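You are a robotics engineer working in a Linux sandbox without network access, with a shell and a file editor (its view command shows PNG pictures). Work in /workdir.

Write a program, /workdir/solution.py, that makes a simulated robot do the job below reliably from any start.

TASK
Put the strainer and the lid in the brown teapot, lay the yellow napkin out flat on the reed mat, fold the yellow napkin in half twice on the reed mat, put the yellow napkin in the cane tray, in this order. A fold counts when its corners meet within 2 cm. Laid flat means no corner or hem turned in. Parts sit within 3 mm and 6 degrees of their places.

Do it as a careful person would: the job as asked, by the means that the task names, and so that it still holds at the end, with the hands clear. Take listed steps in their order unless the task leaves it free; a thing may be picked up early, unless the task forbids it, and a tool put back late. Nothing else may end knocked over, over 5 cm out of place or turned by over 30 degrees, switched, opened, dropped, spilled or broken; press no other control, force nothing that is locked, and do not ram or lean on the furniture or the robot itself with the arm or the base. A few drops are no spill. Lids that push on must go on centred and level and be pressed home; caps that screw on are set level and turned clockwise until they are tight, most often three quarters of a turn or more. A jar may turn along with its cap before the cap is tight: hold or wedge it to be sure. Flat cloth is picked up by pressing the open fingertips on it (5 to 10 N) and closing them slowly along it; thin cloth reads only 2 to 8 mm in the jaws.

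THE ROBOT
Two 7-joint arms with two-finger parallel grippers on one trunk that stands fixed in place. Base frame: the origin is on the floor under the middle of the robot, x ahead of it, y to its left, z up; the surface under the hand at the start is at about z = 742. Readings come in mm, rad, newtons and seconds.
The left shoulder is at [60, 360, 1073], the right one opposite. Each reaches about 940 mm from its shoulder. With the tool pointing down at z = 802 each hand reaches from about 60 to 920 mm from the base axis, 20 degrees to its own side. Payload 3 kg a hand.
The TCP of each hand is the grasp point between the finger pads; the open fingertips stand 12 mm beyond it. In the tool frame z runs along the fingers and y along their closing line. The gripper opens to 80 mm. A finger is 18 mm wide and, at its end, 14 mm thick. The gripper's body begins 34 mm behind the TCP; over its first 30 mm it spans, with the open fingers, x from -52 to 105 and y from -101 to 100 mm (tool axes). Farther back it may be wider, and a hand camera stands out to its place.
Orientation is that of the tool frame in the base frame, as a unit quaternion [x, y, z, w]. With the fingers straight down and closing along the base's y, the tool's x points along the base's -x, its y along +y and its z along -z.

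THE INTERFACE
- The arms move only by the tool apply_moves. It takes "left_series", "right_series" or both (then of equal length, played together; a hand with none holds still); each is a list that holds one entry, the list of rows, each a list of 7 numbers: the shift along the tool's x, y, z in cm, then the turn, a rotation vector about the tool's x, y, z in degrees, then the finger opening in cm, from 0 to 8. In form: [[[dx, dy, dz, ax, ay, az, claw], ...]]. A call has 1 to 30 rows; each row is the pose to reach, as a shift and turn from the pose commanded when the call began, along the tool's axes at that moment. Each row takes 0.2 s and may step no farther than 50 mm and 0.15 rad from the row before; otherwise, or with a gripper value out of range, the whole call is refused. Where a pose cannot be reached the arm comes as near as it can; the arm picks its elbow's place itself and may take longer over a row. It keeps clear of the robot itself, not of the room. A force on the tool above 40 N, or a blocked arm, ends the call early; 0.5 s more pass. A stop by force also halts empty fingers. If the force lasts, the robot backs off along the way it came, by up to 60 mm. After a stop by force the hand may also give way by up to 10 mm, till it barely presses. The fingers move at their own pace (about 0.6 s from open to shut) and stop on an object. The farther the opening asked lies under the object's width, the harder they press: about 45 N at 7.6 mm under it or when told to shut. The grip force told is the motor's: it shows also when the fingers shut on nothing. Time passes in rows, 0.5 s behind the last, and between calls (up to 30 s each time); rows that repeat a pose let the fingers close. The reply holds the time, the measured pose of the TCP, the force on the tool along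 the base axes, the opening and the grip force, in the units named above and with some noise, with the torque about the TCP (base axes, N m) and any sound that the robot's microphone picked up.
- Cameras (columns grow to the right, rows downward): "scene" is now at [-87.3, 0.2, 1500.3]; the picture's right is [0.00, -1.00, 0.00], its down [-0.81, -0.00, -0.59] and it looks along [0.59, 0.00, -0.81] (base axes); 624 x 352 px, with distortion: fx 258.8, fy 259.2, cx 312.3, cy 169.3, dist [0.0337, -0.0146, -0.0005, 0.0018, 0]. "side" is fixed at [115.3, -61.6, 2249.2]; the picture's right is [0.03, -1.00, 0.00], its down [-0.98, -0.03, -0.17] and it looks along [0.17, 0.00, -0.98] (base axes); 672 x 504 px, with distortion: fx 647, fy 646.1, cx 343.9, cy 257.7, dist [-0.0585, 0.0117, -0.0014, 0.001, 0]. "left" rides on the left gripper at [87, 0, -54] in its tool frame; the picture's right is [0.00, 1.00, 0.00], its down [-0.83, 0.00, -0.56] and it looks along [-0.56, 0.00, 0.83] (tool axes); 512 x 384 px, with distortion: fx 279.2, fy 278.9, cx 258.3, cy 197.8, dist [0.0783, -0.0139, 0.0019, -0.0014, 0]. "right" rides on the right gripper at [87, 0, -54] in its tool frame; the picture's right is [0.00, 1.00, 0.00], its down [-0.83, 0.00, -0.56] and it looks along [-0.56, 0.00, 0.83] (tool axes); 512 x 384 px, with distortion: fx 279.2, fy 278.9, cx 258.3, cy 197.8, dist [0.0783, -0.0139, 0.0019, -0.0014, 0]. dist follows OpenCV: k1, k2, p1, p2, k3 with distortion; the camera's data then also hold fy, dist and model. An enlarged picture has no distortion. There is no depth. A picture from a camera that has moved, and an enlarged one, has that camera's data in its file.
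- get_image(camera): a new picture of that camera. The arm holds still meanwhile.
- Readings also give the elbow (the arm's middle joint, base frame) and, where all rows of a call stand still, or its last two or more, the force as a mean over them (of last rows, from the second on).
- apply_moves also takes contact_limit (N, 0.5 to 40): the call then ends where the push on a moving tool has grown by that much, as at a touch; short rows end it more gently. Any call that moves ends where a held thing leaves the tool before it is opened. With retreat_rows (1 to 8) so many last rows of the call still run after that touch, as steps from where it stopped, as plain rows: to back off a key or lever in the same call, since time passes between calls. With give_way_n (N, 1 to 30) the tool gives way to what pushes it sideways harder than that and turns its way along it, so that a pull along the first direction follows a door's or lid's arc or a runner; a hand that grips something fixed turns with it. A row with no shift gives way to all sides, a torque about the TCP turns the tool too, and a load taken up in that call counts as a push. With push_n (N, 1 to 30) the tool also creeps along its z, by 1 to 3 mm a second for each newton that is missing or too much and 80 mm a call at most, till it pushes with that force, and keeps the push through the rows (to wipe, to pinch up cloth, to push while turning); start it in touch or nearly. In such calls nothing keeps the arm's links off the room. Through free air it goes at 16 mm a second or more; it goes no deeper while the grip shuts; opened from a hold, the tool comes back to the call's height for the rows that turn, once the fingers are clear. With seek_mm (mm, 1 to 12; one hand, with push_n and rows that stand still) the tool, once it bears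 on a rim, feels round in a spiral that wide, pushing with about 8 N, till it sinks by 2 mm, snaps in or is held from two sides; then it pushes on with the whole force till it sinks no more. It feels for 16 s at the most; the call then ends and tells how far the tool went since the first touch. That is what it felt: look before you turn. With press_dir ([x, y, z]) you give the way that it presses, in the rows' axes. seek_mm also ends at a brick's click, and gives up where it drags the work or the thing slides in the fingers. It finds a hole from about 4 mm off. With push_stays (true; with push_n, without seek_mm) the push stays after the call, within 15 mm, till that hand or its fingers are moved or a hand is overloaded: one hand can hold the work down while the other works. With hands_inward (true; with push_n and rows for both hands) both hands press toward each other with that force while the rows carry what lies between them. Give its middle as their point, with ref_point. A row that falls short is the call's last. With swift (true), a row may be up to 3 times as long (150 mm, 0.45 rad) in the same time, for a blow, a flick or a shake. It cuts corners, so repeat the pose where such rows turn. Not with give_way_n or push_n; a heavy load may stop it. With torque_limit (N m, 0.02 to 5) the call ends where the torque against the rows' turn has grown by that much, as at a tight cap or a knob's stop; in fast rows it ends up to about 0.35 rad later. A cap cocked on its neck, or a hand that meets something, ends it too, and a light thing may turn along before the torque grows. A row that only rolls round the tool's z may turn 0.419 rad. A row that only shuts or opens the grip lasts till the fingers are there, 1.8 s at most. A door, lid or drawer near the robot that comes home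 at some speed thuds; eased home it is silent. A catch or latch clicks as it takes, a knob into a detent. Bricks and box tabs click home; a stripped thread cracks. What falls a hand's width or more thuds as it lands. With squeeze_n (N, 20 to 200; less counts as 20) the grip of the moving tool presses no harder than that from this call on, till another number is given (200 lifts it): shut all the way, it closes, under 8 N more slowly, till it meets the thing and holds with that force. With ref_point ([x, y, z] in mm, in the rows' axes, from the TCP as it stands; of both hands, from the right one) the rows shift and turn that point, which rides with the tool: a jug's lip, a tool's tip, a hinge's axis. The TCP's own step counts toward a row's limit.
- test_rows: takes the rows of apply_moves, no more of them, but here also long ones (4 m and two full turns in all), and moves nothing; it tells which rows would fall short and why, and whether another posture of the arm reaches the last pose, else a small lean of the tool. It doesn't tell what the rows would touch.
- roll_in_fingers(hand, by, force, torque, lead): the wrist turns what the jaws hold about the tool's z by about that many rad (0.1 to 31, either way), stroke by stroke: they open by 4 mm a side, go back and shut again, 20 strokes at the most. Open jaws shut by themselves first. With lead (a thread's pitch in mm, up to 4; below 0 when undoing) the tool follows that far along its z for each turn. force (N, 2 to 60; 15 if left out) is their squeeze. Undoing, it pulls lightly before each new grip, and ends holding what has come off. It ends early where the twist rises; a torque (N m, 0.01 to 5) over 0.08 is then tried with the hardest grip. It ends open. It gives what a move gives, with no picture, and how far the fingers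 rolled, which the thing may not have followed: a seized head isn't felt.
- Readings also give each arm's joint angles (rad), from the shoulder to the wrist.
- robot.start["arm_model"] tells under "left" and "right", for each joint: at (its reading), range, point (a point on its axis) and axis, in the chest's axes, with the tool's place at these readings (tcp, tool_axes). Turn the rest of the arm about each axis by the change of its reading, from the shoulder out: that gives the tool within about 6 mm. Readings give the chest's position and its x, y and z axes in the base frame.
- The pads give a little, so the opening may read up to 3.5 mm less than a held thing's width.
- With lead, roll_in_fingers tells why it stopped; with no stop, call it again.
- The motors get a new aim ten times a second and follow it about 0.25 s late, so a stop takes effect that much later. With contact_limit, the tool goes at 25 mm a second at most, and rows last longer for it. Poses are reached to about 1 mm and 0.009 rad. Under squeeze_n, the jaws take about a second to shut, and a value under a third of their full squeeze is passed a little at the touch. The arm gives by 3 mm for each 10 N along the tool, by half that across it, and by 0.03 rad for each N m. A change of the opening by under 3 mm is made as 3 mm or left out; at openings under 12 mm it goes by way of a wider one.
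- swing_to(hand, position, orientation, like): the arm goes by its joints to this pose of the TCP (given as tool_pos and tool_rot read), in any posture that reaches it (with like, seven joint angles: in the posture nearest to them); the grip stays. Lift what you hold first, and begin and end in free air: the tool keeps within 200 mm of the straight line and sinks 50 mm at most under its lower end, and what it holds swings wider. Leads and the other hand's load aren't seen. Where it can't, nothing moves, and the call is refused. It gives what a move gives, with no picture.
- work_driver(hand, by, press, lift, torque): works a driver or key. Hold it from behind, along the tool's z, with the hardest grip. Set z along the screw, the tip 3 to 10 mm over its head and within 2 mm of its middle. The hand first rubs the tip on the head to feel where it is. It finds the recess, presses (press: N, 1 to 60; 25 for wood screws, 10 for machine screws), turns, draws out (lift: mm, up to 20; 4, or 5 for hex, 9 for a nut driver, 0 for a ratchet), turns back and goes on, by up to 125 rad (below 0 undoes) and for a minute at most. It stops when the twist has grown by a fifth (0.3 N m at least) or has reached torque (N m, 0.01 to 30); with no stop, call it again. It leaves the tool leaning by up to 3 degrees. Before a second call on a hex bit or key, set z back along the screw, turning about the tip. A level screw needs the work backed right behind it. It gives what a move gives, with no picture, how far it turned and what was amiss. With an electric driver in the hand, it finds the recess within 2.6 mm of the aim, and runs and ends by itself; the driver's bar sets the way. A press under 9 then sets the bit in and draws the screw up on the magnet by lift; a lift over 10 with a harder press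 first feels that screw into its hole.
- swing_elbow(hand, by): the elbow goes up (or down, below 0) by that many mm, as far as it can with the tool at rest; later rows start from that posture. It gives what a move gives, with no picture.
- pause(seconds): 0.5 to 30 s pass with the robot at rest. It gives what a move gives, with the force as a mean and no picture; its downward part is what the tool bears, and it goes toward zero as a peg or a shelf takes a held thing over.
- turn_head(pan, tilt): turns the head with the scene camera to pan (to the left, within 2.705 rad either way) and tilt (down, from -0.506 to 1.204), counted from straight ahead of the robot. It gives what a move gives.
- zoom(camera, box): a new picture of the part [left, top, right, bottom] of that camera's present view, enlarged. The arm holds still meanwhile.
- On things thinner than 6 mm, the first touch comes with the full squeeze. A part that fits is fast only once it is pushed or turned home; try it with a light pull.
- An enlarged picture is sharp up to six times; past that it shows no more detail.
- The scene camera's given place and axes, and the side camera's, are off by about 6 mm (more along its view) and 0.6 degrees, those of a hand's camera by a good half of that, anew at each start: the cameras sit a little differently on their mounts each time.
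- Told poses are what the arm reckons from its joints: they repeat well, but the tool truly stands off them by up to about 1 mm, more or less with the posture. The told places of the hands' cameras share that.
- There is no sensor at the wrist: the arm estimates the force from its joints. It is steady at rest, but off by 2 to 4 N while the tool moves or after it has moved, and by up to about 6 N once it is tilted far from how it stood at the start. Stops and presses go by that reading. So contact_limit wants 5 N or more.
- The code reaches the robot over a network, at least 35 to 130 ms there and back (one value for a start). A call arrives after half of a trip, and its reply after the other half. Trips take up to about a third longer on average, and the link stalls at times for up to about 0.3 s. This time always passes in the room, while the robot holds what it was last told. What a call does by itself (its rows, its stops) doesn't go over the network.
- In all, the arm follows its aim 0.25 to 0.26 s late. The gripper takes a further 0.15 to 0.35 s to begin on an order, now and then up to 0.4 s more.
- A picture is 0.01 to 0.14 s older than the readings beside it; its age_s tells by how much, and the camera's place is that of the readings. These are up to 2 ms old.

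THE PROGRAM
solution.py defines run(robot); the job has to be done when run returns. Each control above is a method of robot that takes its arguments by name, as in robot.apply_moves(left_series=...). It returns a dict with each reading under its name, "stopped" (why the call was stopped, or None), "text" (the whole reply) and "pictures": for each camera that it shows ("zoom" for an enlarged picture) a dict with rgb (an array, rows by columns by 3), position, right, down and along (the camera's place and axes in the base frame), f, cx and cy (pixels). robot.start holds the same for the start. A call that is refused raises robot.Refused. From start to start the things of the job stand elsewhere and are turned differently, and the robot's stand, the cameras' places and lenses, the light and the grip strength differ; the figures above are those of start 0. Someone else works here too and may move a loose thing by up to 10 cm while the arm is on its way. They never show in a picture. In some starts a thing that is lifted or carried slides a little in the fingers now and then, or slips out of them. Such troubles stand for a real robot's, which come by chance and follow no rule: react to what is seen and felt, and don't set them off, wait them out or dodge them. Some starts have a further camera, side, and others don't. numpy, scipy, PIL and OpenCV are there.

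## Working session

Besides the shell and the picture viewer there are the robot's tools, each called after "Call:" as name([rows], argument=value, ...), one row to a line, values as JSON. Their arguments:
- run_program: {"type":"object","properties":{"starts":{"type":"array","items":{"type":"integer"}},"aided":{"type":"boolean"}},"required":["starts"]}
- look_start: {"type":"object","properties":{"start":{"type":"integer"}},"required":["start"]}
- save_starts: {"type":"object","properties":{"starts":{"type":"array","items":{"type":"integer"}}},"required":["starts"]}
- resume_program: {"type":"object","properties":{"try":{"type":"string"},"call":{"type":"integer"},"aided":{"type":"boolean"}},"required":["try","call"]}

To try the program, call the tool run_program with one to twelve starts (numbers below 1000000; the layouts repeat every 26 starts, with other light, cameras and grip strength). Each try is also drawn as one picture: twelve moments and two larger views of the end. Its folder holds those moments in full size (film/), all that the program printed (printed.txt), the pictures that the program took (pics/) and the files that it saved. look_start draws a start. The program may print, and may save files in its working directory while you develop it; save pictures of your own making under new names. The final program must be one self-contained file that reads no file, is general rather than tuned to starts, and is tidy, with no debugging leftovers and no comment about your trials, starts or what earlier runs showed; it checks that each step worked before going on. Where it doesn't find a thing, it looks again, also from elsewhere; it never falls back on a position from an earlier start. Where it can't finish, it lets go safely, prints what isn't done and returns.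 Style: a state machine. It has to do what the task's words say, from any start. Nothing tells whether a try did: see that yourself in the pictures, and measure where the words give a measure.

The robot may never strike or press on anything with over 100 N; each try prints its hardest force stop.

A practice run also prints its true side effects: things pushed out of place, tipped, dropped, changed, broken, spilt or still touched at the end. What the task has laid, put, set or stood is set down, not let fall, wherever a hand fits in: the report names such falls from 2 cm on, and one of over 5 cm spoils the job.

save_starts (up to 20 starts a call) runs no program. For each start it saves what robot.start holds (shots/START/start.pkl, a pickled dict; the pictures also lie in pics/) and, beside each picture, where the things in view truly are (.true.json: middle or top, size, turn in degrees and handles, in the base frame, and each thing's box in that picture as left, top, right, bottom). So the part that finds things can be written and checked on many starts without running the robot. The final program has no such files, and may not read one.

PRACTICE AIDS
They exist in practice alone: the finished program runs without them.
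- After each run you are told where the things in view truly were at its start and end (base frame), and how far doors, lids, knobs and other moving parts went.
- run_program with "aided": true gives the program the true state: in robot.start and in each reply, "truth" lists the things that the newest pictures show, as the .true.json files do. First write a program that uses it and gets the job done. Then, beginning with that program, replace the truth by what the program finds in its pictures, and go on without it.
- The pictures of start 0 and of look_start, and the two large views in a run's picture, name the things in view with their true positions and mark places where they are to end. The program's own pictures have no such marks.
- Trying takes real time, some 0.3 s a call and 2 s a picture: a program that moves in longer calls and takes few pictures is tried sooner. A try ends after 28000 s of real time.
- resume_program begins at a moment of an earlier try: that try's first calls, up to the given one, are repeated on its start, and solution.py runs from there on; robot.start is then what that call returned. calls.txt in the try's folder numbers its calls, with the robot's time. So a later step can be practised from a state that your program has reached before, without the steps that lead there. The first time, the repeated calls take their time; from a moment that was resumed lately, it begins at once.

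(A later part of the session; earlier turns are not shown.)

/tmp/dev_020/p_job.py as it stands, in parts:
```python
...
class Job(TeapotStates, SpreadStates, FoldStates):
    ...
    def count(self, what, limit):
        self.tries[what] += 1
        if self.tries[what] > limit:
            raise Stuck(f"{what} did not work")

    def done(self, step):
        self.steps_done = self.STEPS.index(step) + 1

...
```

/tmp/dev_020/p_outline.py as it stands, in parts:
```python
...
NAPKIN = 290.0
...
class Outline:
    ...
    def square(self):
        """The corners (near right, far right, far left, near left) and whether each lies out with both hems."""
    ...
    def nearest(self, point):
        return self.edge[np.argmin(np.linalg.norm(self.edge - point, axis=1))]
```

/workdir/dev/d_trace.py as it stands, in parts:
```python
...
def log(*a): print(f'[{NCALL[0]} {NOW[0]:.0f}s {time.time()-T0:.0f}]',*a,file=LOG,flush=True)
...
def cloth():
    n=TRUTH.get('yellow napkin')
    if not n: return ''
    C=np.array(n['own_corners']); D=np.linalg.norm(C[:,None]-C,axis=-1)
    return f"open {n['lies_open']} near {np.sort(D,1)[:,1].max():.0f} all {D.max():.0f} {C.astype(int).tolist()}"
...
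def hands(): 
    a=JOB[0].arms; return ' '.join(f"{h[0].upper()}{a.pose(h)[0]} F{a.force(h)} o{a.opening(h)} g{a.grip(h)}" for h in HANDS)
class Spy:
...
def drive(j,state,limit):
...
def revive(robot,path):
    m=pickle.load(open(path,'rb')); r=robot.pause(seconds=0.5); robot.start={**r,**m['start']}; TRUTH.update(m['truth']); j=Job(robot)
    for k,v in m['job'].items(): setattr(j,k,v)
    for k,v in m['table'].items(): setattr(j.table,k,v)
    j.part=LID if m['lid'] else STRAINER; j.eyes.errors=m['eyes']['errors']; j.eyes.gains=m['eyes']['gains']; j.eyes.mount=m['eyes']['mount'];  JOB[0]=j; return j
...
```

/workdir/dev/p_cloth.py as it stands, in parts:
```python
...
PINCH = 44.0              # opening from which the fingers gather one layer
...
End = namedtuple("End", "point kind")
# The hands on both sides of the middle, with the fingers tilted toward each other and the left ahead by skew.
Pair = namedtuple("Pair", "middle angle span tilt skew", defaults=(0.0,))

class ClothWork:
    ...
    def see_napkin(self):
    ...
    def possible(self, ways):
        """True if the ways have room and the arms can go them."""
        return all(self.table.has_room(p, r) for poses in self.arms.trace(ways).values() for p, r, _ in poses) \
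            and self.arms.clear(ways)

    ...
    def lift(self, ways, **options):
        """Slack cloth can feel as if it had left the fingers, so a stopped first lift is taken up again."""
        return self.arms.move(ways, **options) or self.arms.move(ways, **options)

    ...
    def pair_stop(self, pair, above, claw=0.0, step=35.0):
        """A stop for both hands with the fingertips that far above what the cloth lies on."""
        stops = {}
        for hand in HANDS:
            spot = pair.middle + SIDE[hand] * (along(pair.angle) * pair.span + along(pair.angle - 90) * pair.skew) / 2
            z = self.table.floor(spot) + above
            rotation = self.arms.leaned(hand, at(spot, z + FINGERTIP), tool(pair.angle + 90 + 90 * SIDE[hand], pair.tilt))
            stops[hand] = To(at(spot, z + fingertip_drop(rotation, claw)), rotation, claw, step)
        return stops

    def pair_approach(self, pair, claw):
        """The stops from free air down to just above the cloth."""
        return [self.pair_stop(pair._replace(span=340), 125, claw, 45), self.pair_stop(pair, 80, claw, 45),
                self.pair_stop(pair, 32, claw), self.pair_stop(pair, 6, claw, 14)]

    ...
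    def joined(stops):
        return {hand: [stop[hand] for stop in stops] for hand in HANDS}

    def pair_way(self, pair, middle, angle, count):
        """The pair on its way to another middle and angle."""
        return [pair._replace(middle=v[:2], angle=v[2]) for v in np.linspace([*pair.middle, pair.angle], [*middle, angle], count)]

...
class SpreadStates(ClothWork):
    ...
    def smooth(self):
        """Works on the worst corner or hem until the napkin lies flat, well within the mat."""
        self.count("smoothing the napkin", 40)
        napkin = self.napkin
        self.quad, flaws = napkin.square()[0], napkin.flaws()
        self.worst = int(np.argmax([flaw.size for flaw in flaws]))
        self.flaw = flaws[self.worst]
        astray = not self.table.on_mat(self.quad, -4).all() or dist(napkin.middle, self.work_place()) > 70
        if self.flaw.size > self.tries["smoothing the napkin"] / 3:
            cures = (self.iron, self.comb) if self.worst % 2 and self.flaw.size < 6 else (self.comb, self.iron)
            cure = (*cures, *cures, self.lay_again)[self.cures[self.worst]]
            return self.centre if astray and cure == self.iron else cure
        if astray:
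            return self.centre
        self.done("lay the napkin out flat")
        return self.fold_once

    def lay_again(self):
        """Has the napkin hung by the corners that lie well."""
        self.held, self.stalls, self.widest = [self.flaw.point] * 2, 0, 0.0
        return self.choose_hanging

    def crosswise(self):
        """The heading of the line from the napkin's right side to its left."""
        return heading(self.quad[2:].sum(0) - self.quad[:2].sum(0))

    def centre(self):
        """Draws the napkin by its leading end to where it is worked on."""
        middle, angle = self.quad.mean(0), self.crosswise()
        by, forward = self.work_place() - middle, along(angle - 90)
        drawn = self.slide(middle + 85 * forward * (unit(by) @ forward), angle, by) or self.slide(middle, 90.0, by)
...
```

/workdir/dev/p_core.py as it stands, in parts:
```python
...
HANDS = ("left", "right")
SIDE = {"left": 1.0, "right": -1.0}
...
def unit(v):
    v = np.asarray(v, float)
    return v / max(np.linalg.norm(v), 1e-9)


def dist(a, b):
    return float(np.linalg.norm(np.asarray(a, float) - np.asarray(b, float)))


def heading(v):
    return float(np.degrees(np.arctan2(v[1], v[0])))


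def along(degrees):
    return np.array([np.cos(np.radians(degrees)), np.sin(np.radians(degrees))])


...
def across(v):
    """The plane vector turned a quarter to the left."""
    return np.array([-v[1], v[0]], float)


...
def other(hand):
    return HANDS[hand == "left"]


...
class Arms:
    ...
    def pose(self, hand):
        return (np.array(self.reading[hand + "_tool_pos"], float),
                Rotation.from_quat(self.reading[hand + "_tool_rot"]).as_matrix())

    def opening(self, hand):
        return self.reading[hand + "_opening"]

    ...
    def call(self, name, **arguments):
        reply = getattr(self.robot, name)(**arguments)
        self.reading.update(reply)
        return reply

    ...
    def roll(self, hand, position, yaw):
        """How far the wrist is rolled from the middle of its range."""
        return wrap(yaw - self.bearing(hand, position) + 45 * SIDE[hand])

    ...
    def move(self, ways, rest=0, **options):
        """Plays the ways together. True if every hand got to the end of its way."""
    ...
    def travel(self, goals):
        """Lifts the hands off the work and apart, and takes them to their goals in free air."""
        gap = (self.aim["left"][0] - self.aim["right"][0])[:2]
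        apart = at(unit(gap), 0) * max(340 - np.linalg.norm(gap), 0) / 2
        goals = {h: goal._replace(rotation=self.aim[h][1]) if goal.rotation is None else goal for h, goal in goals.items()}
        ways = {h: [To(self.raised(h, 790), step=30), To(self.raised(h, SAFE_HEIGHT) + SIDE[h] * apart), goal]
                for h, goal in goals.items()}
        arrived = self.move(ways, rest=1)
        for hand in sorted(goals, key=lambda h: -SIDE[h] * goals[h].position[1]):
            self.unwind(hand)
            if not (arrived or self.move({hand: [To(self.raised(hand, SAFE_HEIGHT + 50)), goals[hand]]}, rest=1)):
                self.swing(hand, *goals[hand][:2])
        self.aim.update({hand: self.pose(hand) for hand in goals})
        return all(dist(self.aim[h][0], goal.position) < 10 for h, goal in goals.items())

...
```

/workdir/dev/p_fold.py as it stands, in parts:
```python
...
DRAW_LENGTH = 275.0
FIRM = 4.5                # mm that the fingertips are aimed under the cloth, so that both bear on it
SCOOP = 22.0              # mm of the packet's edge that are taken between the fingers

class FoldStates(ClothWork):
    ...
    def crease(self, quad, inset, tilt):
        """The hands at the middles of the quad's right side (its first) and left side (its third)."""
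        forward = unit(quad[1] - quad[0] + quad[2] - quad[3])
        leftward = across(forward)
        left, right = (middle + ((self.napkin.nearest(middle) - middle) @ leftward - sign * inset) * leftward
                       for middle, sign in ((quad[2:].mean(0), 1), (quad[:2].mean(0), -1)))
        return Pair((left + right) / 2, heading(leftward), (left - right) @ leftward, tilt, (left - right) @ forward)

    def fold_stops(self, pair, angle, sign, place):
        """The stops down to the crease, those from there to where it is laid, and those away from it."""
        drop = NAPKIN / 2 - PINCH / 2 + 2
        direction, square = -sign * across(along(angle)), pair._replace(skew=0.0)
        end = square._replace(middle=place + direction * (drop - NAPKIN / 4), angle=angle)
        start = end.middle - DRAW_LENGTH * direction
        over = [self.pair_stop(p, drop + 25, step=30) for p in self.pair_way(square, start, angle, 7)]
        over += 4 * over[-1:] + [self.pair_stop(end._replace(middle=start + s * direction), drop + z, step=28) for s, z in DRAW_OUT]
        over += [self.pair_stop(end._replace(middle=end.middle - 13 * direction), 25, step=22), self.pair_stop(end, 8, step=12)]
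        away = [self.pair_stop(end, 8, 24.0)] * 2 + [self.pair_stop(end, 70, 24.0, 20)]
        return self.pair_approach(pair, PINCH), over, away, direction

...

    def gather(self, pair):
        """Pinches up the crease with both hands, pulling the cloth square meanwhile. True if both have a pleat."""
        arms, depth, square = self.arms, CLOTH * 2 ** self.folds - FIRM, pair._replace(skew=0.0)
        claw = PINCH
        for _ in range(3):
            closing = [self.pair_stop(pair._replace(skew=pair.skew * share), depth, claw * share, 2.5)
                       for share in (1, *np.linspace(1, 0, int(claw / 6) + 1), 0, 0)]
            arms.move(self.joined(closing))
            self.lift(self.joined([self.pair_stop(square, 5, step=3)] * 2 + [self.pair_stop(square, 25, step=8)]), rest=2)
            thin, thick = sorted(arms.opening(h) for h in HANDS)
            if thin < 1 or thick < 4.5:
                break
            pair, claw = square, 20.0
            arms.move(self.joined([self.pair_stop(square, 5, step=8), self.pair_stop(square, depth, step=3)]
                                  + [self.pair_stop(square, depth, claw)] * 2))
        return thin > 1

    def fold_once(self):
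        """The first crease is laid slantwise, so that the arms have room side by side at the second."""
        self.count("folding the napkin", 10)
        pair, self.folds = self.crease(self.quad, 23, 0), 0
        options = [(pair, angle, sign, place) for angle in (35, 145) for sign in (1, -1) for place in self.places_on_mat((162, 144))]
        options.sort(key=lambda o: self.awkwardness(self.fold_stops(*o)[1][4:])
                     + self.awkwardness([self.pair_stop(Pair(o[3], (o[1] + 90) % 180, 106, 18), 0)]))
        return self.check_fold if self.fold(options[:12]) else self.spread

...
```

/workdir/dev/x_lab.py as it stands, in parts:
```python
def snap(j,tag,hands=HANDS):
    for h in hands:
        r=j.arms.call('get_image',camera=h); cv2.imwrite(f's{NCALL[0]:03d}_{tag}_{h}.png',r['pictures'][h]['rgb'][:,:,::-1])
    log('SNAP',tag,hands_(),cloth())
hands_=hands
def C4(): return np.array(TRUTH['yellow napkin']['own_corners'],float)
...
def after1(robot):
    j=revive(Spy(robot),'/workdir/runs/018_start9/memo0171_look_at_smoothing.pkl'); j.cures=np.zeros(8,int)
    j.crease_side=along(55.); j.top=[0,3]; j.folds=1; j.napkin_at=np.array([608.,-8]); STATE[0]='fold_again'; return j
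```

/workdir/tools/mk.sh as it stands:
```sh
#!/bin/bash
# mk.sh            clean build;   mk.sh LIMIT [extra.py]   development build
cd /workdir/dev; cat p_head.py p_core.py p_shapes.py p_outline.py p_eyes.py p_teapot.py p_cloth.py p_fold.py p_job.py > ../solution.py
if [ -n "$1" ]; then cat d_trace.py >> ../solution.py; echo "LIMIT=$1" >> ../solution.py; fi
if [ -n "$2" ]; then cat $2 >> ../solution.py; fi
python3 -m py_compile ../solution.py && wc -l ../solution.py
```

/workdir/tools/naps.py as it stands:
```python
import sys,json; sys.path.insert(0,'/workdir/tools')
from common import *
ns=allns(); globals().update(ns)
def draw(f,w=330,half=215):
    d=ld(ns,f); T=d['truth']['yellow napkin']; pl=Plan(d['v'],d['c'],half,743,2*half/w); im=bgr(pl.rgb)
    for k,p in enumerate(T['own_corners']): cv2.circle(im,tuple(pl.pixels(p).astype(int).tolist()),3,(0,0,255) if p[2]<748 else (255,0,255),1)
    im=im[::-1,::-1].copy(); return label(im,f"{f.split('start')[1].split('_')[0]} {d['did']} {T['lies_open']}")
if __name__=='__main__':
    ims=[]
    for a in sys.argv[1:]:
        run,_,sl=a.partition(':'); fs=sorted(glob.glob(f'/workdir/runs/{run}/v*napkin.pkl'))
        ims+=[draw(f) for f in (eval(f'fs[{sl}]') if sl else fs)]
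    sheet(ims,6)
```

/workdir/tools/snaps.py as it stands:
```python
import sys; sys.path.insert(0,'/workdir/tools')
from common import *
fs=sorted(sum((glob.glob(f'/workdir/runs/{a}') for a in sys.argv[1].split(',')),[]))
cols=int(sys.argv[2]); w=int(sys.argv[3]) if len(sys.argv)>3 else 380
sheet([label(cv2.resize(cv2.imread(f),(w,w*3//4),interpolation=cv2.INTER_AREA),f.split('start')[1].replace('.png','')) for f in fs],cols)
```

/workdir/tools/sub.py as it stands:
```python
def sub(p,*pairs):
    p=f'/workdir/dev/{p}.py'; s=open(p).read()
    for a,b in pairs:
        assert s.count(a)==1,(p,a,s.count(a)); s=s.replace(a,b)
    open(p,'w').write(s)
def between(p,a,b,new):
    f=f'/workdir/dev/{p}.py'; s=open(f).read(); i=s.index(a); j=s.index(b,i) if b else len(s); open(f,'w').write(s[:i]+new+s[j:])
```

View /tmp/m.png

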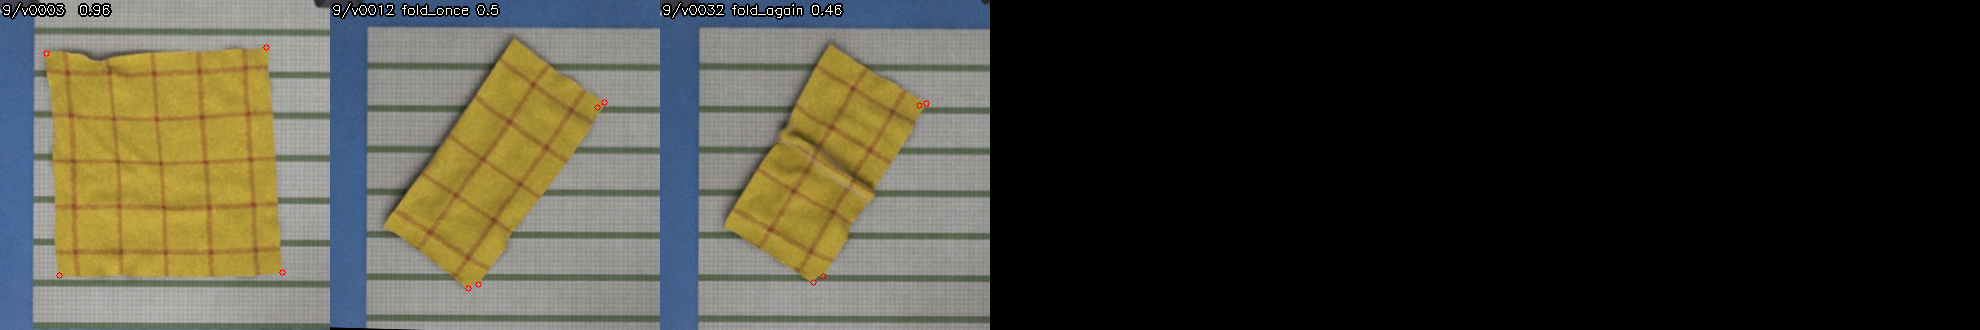

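```bash
cd /workdir; python3 - <<'E'
import sys; sys.path.insert(0,'tools')
from sub import *
sub('p_core',("""        self.aim.update({hand: self.pose(hand) for hand in goals})
""",""))
E
cat >> dev/x_lab.py <<'E'
def zsnap(j,tag,h):
    r=j.arms.call('zoom',camera=h,box=[256-96,225,256+96,369]); cv2.imwrite(f's{NCALL[0]:03d}_{tag}_{h}.png',r['pictures']['zoom']['rgb'][:,:,::-1])
def diags(): C=C4()[:,:2]; return round(dist(C[0],C[2])),round(dist(C[1],C[3]))
E
cat dev/x_lab.py > dev/x_exp.py; cat >> dev/x_exp.py <<'E'
def diag_test(robot):
    j=revive(Spy(robot),'/workdir/runs/018_start9/memo0171_look_at_smoothing.pkl'); arms=j.arms; j.napkin=j.see_napkin()
    for extra in (0,6,12):
        C=C4()[:,:2]; a,b=(C[3],C[1]); mid=(a+b)/2; L=dist(a,b); want=(sum(diags())/2+extra)
        pair=Pair(mid,heading(a-b),L-80,0); wide=pair._replace(span=pair.span+want-L)
        ok=arms.move(j.joined(j.pair_approach(pair,14.)+[j.pair_stop(pair,-1,14.,3),j.pair_stop(wide,-1,14.,3)])); log('pulled',extra,ok,diags(),hands_())
        arms.move(j.joined([j.pair_stop(wide,30,14.,8)])); log('after',diags(),cloth())
    j.napkin=j.see_napkin()
def grip_test(robot):
    j=after1(robot); arms=j.arms; j.napkin=j.see_napkin(); quad=j.napkin.quad()
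    quad = max((np.roll(quad, k, 0) for k in range(4)), key=lambda q: q[1, 0] - q[0, 0] if dist(q[0], q[1]) > 220 else -np.inf)
    pair=j.crease(quad,20,18)._replace(skew=0.); arms.move(j.joined(j.pair_approach(pair,44.)+[j.pair_stop(pair,-4,44.,2.5)]))
    zsnap(j,'w44','right')
    for part in ((38,32,26),(20,14),(8,0,0,0)):
        arms.move(j.joined([j.pair_stop(pair,-4,float(c)) for c in part])); zsnap(j,f'w{part[-1]}','right')
    zsnap(j,'w0','left')
    j.lift(j.joined([j.pair_stop(pair,5,step=3)]*2+[j.pair_stop(pair,45,step=8)]),rest=2); zsnap(j,'up','right'); zsnap(j,'up','left')
    j.lift(j.joined([j.pair_stop(pair,150,step=25)]),rest=2); snap(j,'hang')
def run(robot):
    (diag_test if robot.start['t']<345 else grip_test)(robot)
E
tools/mk.sh 2000 x_exp.py
```

```text
1645 ../solution.py
```

Call:
resume_program(try="018_start9", call=171, aided=true)

```text
start 9: the program ran to its end; ended at 361 s after 11 calls; force stops 0; side effects: none; picture: runs/025_start9/film.png
truly, at the start (base frame, mm): teapot strainer middle [791.0, 246.0, 768.0], turned -126.0 degrees; brown teapot lid middle [676.0, 387.0, 756.0], turned 84.0 degrees; yellow napkin middle [511.0, 308.0, 761.0], its own corners [[429.0, 308.0, 741.0], [483.0, 249.0, 741.0], [607.0, 260.0, 757.0], [477.0, 340.0, 777.0]], 23% lying open; reed mat top [565.0, -70.0, 742.0], turned 0.0 degrees; tea tray top [547.0, -420.0, 745.0], turned -90.0 degrees
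truly, at the end (base frame, mm): teapot strainer middle [670.0, -423.0, 808.0], turned -125.0 degrees; brown teapot lid middle [669.0, -424.0, 846.0], turned 84.0 degrees; yellow napkin middle [565.0, -21.0, 744.0], its own corners [[426.0, -174.0, 743.0], [721.0, -160.0, 746.0], [705.0, 129.0, 747.0], [412.0, 118.0, 743.0]], 97% lying open; reed mat top [565.0, -70.0, 742.0], turned 0.0 degrees; tea tray top [547.0, -420.0, 745.0], turned -90.0 degrees; brown teapot middle [670.0, -420.0, 785.0], turned -90.0 degrees; cane tray middle [547.0, -420.0, 751.0], turned -90.0 degrees
```

Call:
resume_program(try="022_start9", call=183, aided=true)

```text
start 9: the program ran to its end; ended at 397 s after 19 calls; force stops 0; side effects: tray napkin is still touched; picture: runs/026_start9/film.png
truly, at the start (base frame, mm): teapot strainer middle [791.0, 246.0, 768.0], turned -126.0 degrees; brown teapot lid middle [676.0, 387.0, 756.0], turned 84.0 degrees; yellow napkin middle [511.0, 308.0, 761.0], its own corners [[429.0, 308.0, 741.0], [483.0, 249.0, 741.0], [607.0, 260.0, 757.0], [477.0, 340.0, 777.0]], 23% lying open; reed mat top [565.0, -70.0, 742.0], turned 0.0 degrees; tea tray top [547.0, -420.0, 745.0], turned -90.0 degrees
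truly, at the end (base frame, mm): teapot strainer middle [670.0, -423.0, 808.0], turned -125.0 degrees; brown teapot lid middle [669.0, -424.0, 846.0], turned 84.0 degrees; yellow napkin middle [599.0, -21.0, 830.0], its own corners [[565.0, -77.0, 758.0], [575.0, -68.0, 752.0], [558.0, -75.0, 756.0], [544.0, -80.0, 775.0]], 7% lying open; reed mat top [565.0, -70.0, 742.0], turned 0.0 degrees; tea tray top [547.0, -420.0, 745.0], turned -90.0 degrees; brown teapot middle [670.0, -420.0, 785.0], turned -90.0 degrees; cane tray middle [547.0, -420.0, 751.0], turned -90.0 degrees
```

```bash
cd /workdir; grep -hE '^\[' runs/025*/log.txt runs/026*/log.txt | cut -c1-260; python3 tools/snaps.py '026*/s0*.png' 3 480
```

```text
[3 340s 25] NAPKIN after  area 100 box [297.  301.8] flaws [-0.4 -8.4 -0.2  0.  -0.5 -4.6 -0.2 -9.1] open 0.96 near 290 all 420 [[419, -174, 743], [712, -153, 746], [705, 134, 747], [415, 116, 743]]
[4 345s 34] pulled 0 True (421, 409) L[442.4  91.4 755.2] F[ 1.6 -3.5  6.2] o14.3 g0.0 R[ 686.6 -128.2  755.6] F[-2.1  2.2  4.9] o14.3 g0.0
[5 347s 38] after (421, 406) open 0.97 near 294 all 421 [[420, -176, 743], [714, -155, 746], [705, 134, 747], [413, 118, 743]]
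[6 350s 46] pulled 6 True (416, 417) L[439.1  93.9 755. ] F[ 1.9 -2.   6.4] o14.3 g0.0 R[ 689.9 -131.6  755.5] F[-2.3  1.8  5.2] o14.6 g0.0
[7 352s 49] after (416, 413) open 0.98 near 294 all 416 [[422, -174, 743], [717, -157, 746], [704, 132, 747], [411, 120, 743]]
[8 356s 56] pulled 12 True (411, 421) L[437.1  96.1 755.2] F[ 1.2 -1.1  5.3] o14.3 g0.0 R[ 693.6 -134.   755.6] F[-3.3  3.   4.6] o14.6 g0.0
[9 357s 59] after (412, 416) open 0.97 near 292 all 416 [[426, -174, 743], [721, -160, 746], [705, 129, 747], [412, 118, 743]]
[11 361s 66] NAPKIN after  area 101 box [297.8 299.4] flaws [-0.3 -7.6 -0.4 -1.5 -0.4 -7.3 -0.3 -8.9] open 0.97 near 292 all 416 [[426, -174, 743], [721, -160, 746], [705, 129, 747], [412, 118, 743]]
[3 376s 4] NAPKIN after  area 52 box [150.7 300.1] flaws  open 0.5 near 12 all 297 [[675, -168, 743], [669, -158, 743], [436, 8, 743], [444, 0, 745]]
[3 376s 4]    crease Pair(middle=array([596.4, -22.9]), angle=53.50296257201054, span=np.float64(105.4639024917154), tilt=18, skew=np.float64(0.0890066604977497))
[5 384s 15]      at L[628.5  19.1 757.5] F12.7 o44.2 R[565.6 -65.  758.1] F15.7 o44.2 open 0.49 near 12 all 295 [[675, -168, 743], [668, -158, 743], [437, 7, 743], [445, -2, 745]]
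[7 387s 27]      at L[629.1  18.3 757.4] F10.4 o25.5 R[567.9 -64.9 758.2] F13.9 o25.5 open 0.46 near 11 all 275 [[668, -163, 743], [661, -154, 743], [446, 0, 743], [454, -8, 745]]
[9 389s 39]      at L[629.2  18.3 757.4] F10.1 o13.6 R[568.  -64.7 758.2] F14.3 o13.9 open 0.44 near 11 all 263 [[663, -160, 743], [657, -151, 743], [451, -4, 743], [459, -12, 745]]
[11 392s 50]      at L[629.1  18.3 757.4] F10.2 o2.0 R[567.1 -64.  758.1] F14.5 o8.2 open 0.43 near 11 all 261 [[664, -155, 743], [659, -148, 743], [453, -2, 743], [461, -10, 745]]
[14 395s 66]      at L[627.6  19.2 800.9] F-3.2 o2.0 R[565.6 -65.2 800.3] F-1.3 o7.8 open 0.4 near 10 all 237 [[659, -144, 743], [655, -138, 743], [461, -14, 743], [467, -22, 744]]
[14 395s 66]    lift True [(2.0, 25.1), (7.8, 21.2)] open 0.4 near 10 all 237 [[659, -144, 743], [655, -138, 743], [461, -14, 743], [467, -22, 744]]
[17 397s 82]    lift True [(2.0, 25.2), (7.8, 21.4)] open 0.07 near 28 all 44 [[567, -79, 759], [577, -69, 752], [560, -77, 756], [540, -78, 775]]
[19 397s 86] SNAP hang L[627.2  19.  905.9] F[-2.6 -0.9 -0.9] o2.0 g25.2 R[565.  -65.3 905. ] F[ 0.   3.  -0.1] o7.8 g21.4 open 0.08 near 24 all 41 [[566, -78, 759], [576, -68, 752], [558, -75, 756], [544, -80, 775]]
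```

View /tmp/m.png

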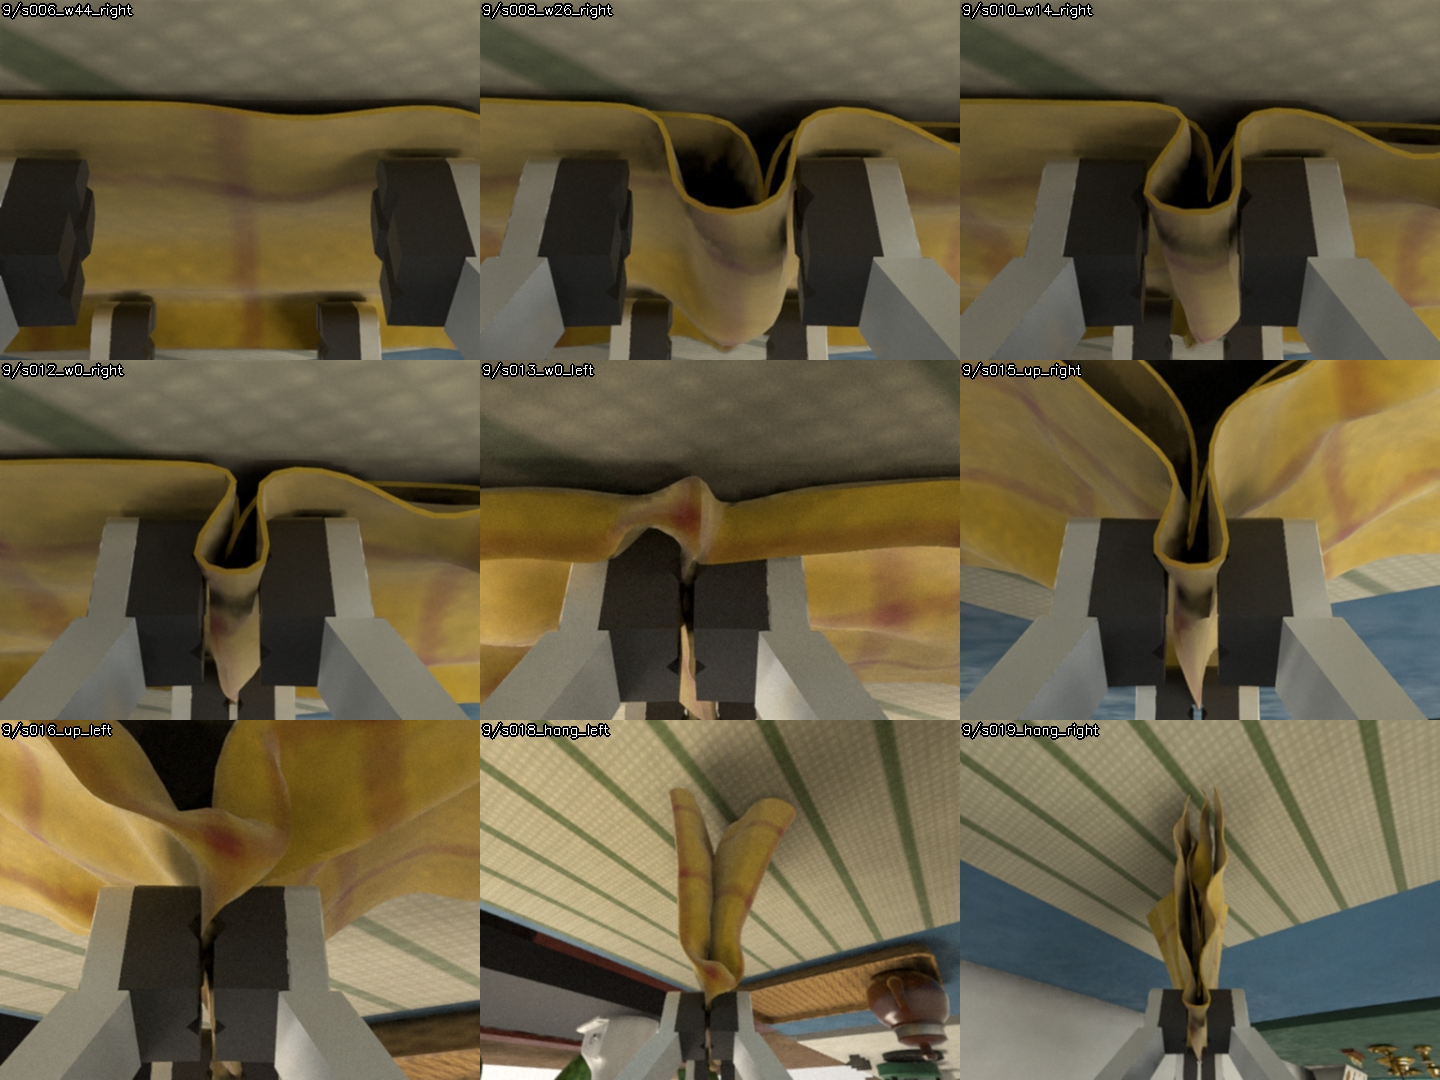

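```bash
cd /workdir; python3 - <<'E'
import sys; sys.path.insert(0,'tools')
from sub import *
sub('p_cloth',("""# The hands on both sides of the middle, with the fingers tilted toward each other and the left ahead by skew.
Pair = namedtuple("Pair", "middle angle span tilt skew", defaults=(0.0,))""","""# The two hands in a line through the middle, this far apart, with the fingers tilted toward each other.
Pair = namedtuple("Pair", "middle angle span tilt")"""),
("spot = pair.middle + SIDE[hand] * (along(pair.angle) * pair.span + along(pair.angle - 90) * pair.skew) / 2","spot = pair.middle + SIDE[hand] * along(pair.angle) * pair.span / 2"),
("""        self.done("lay the napkin out flat")
        return self.fold_once
""","""        self.done("lay the napkin out flat")
        sheared = abs(dist(*self.quad[::2]) - dist(*self.quad[1::2])) > 5 + 2 * self.tries["squaring the napkin"]
        return self.square_up if sheared else self.fold_once

    def square_up(self):
        \"\"\"Stretches the shorter diagonal, a little too far, since the cloth springs back.\"\"\"
        self.count("squaring the napkin", 12)
        left, right = min((self.quad[[2, 0]], self.quad[[3, 1]]), key=lambda ends: dist(*ends))
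        pair = Pair((left + right) / 2, heading(left - right) % 360, dist(left, right) - 80, 0)
        wide = pair._replace(span=(dist(*self.quad[::2]) + dist(*self.quad[1::2])) / 2 - 80 + 10)
        ways = self.joined(self.pair_approach(pair, 14.0) + [self.pair_stop(p, -1, 14.0, 3) for p in (pair, wide)]
                           + [self.pair_stop(wide, 30, 14.0, 10)])
        if self.possible(ways):
            self.arms.move(ways)
        return self.spread
"""))
sub('p_fold',("FIRM = 4.5                # mm that the fingertips are aimed under the cloth, so that both bear on it\n",
"FIRM = 4.0                # mm that the fingertips are aimed under the mat's top, so that both bear on the cloth\nPLEAT = 34.0              # opening from which a crease is gathered; wider ones give a blunt pleat\n"),
("""        forward = unit(quad[1] - quad[0] + quad[2] - quad[3])
        leftward = across(forward)
        left, right = (middle + ((self.napkin.nearest(middle) - middle) @ leftward - sign * inset) * leftward
                       for middle, sign in ((quad[2:].mean(0), 1), (quad[:2].mean(0), -1)))
        return Pair((left + right) / 2, heading(leftward), (left - right) @ leftward, tilt, (left - right) @ forward)
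""","""        middles = quad[2:].mean(0), quad[:2].mean(0)
        leftward = unit(middles[0] - middles[1])
        left, right = (middle + (self.napkin.nearest(middle) - middle) @ leftward * leftward for middle in middles)
        return Pair((left + right) / 2, heading(leftward), dist(left, right) - 2 * inset, tilt)
"""),
("drop = NAPKIN / 2 - PINCH / 2 + 2","drop = NAPKIN / 2 - PLEAT / 2 + 2"),
("""        direction, square = -sign * across(along(angle)), pair._replace(skew=0.0)
        end = square._replace(""","""        direction = -sign * across(along(angle))
        end = pair._replace("""),("self.pair_way(square, start","self.pair_way(pair, start"),("self.pair_approach(pair, PINCH), over","self.pair_approach(pair, PLEAT), over"))
between('p_fold','    def gather(','    def fold_once','''    def gather(self, pair):
        """Pinches up the crease with both hands. True if both have a sharp pleat."""
        self.arms.move(self.joined([self.pair_stop(pair, -FIRM, claw, 2.5) for claw in (PLEAT, *np.linspace(PLEAT, 0, 7), 0, 0)]))
        self.lift(self.joined([self.pair_stop(pair, 5, step=3)] * 2 + [self.pair_stop(pair, 25, step=8)]), rest=2)
        return all(1 < self.arms.opening(hand) < 40 for hand in HANDS)

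''')
E
cat dev/x_lab.py > dev/x_exp.py; cat >> dev/x_exp.py <<'E'
def run(robot):
    j=revive(Spy(robot),'/workdir/runs/018_start9/memo0171_look_at_smoothing.pkl'); j.cures=np.zeros(8,int); HOOK['until']='start_over'
    drive(j,j.spread,1e4)
E
tools/mk.sh 2000 x_exp.py
```

```text
1630 ../solution.py
```

Call:
resume_program(try="018_start9", call=171, aided=true)

```text
start 9: the program ran to its end; ended at 461 s after 39 calls; force stops 0; side effects: none; picture: runs/027_start9/film.png
truly, at the start (base frame, mm): teapot strainer middle [791.0, 246.0, 768.0], turned -126.0 degrees; brown teapot lid middle [676.0, 387.0, 756.0], turned 84.0 degrees; yellow napkin middle [511.0, 308.0, 761.0], its own corners [[429.0, 308.0, 741.0], [483.0, 249.0, 741.0], [607.0, 260.0, 757.0], [477.0, 340.0, 777.0]], 23% lying open; reed mat top [565.0, -70.0, 742.0], turned 0.0 degrees; tea tray top [547.0, -420.0, 745.0], turned -90.0 degrees
truly, at the end (base frame, mm): teapot strainer middle [670.0, -423.0, 808.0], turned -125.0 degrees; brown teapot lid middle [669.0, -424.0, 846.0], turned 84.0 degrees; yellow napkin middle [498.0, -413.0, 749.0], its own corners [[424.0, -352.0, 747.0], [433.0, -343.0, 747.0], [424.0, -341.0, 746.0], [424.0, -349.0, 751.0]], 25% lying open; reed mat top [565.0, -70.0, 742.0], turned 0.0 degrees; tea tray top [547.0, -420.0, 745.0], turned -90.0 degrees; brown teapot middle [670.0, -420.0, 785.0], turned -90.0 degrees; cane tray middle [547.0, -420.0, 751.0], turned -90.0 degrees
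steps 5 t 461.3
```

```bash
cd /workdir; grep -E '^\[' runs/027*/log.txt | cut -c1-260; python3 tools/naps.py '027*'
```

```text
[1 335s 14] STATE spread ('rainer', [670.0, -423.0, 808.0], 0) ('ot lid', [669.0, -424.0, 846.0], 0) ('teapot', [670.0, -420.0, 785.0], 0)
[3 340s 19] NAPKIN after  area 100 box [297.  301.8] flaws [-0.4 -8.4 -0.2  0.  -0.5 -4.6 -0.2 -9.1] open 0.96 near 290 all 420 [[419, -174, 743], [712, -153, 746], [705, 134, 747], [415, 116, 743]]
[3 340s 19] STATE smooth
[3 340s 19] STATE square_up
[5 347s 30] STATE spread ('rainer', [670.0, -423.0, 808.0], 0) ('ot lid', [669.0, -424.0, 846.0], 0) ('teapot', [670.0, -420.0, 785.0], 0)
[7 351s 35] NAPKIN after  area 102 box [298.2 298.3] flaws [-0.3 -8.5 -0.4 -1.2 -0.4 -7.8 -0.3 -8.9] open 0.97 near 293 all 415 [[424, -174, 743], [719, -159, 746], [704, 130, 747], [411, 119, 743]]
[7 351s 35] STATE smooth
[7 351s 35] STATE fold_once
[7 351s 35]    crease Pair(middle=array([564.4, -20.9]), angle=92.30982687673034, span=247.8187592787275, tilt=0)
[9 357s 41]      at L[559.9 102.9 760.2] F-0.4 o33.7 R[ 570.1 -143.9  760.2] F0.3 o34.3 open 0.97 near 293 all 415 [[424, -174, 743], [719, -159, 746], [704, 130, 747], [411, 119, 743]]
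[10 364s 66]      at L[560.9 101.8 755.1] F11.4 o2.0 R[ 571.1 -144.1  755.5] F9.6 o2.0 open 0.88 near 263 all 394 [[442, -175, 743], [704, -160, 745], [691, 130, 747], [428, 119, 743]]
[11 366s 76]      at L[559.6 102.8 778.6] F-1.4 o2.0 R[ 569.6 -145.   779. ] F-1.0 o2.0 open 0.87 near 261 all 392 [[440, -173, 743], [700, -161, 746], [691, 128, 747], [430, 120, 743]]
[11 366s 76]    lift True [(2.0, 25.2), (2.0, 25.4)] open 0.87 near 261 all 392 [[440, -173, 743], [700, -161, 746], [691, 128, 747], [430, 120, 743]]
[13 375s 129]      at L[698.9  16.9 761.7] F-1.9 o2.0 R[ 496.3 -124.9  762. ] F1.5 o2.0 open 0.49 near 5 all 292 [[400, -28, 743], [403, -32, 743], [639, 136, 743], [640, 139, 746]]
[14 377s 136]      at L[698.8  17.  823.2] F-2.5 o23.8 R[ 495.4 -125.5  824.1] F1.0 o23.8 open 0.5 near 6 all 292 [[400, -29, 743], [404, -33, 743], [638, 137, 743], [639, 139, 746]]
[14 377s 136]    fold True [564.3  -7.6] [ 0.6 -0.8]
[14 377s 136] STATE check_fold
[16 383s 143] NAPKIN after fold_once area 52 box [152.  300.8] flaws  open 0.5 near 6 all 292 [[400, -29, 743], [404, -33, 743], [638, 137, 743], [639, 139, 746]]
[16 383s 143] STATE fold_again
[16 383s 143]    crease Pair(middle=array([561. ,  -2.6]), angle=124.37569384580497, span=105.89424941416334, tilt=18)
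[16 383s 143]    crease Pair(middle=array([561. ,  -2.6]), angle=124.37569384580497, span=105.89424941416334, tilt=26)
[18 389s 151]      at L[531.5  41.  761.9] F-0.2 o33.7 R[591.4 -45.8 762.9] F1.0 o34.3 open 0.5 near 6 all 292 [[400, -29, 743], [404, -33, 743], [638, 137, 743], [639, 139, 746]]
[19 399s 187]      at L[532.8  40.5 757.9] F11.0 o4.1 R[593.4 -45.1 757.9] F11.2 o1.7 open 0.44 near 5 all 257 [[414, -20, 743], [417, -24, 743], [621, 132, 743], [621, 132, 747]]
[20 402s 195]      at L[531.1  41.2 780.5] F-1.8 o3.1 R[591.9 -46.2 781.4] F-1.3 o1.7 open 0.45 near 4 all 257 [[413, -15, 743], [416, -18, 743], [623, 133, 743], [623, 132, 747]]
[20 402s 195]    lift True [(3.1, 3.2), (1.7, 25.0)] open 0.45 near 4 all 257 [[413, -15, 743], [416, -18, 743], [623, 133, 743], [623, 132, 747]]
[22 411s 233]      at L[436.8  52.8 764. ] F1.2 o3.4 R[437.1 -52.6 764.3] F1.0 o1.7 open 0.24 near 9 all 13 [[563, 78, 744], [571, 68, 744], [574, 77, 743], [567, 76, 747]]
[23 413s 243]      at L[436.8  53.5 826.1] F-1.5 o24.1 R[437.5 -52.1 826. ] F-1.0 o23.8 open 0.25 near 9 all 13 [[563, 78, 744], [572, 68, 744], [574, 77, 743], [568, 76, 747]]
[23 413s 243]    fold True [494.3   0.4] [-1.  0.]
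[23 413s 243] STATE check_fold
[25 422s 256]    SWING right True
[26 424s 259]    SWING left True
[27 424s 260] NAPKIN after fold_again area 26 box [151.  153.8] flaws  open 0.25 near 9 all 13 [[563, 78, 744], [572, 68, 744], [574, 77, 743], [568, 76, 747]]
[29 428s 266]    pot None [('rainer', [670.0, -423.0, 808.0], 0), ('ot lid', [669.0, -424.0, 846.0], 0), ('teapot', [670.0, -420.0, 785.0], 0)]
[29 428s 266]    tray [ 549.3 -419.6] 0 [547.0, -420.0, 751.0]
[29 428s 266] STATE stow
[31 436s 286]      at R[446.5   3.9 755.9] F8.7 o8.2 open 0.25 near 10 all 14 [[568, 81, 744], [577, 70, 744], [579, 80, 743], [572, 79, 747]]
[32 437s 295]      at R[445.9   2.9 782.6] F-1.2 o2.0 open 0.24 near 9 all 13 [[565, 80, 744], [574, 70, 744], [576, 79, 743], [569, 78, 747]]
[32 437s 295]    lift True [(2.0, 25.5)] open 0.24 near 9 all 13 [[565, 80, 744], [574, 70, 744], [576, 79, 743], [569, 78, 747]]
[34 445s 341]      at R[ 500.4 -478.6  765.5] F0.5 o1.7 open 0.25 near 9 all 13 [[424, -352, 747], [433, -343, 747], [424, -341, 746], [424, -350, 751]]
[35 448s 352] STATE check_stowed
[37 458s 365]    SWING right True
[38 458s 366] NAPKIN after stow area 27 box [152.  154.4] flaws  open 0.25 near 9 all 13 [[424, -352, 747], [433, -343, 747], [424, -341, 746], [424, -349, 751]]
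[39 461s 369] END 5 open 0.25 near 9 all 13 [[424, -352, 747], [433, -343, 747], [424, -341, 746], [424, -349, 751]]
```

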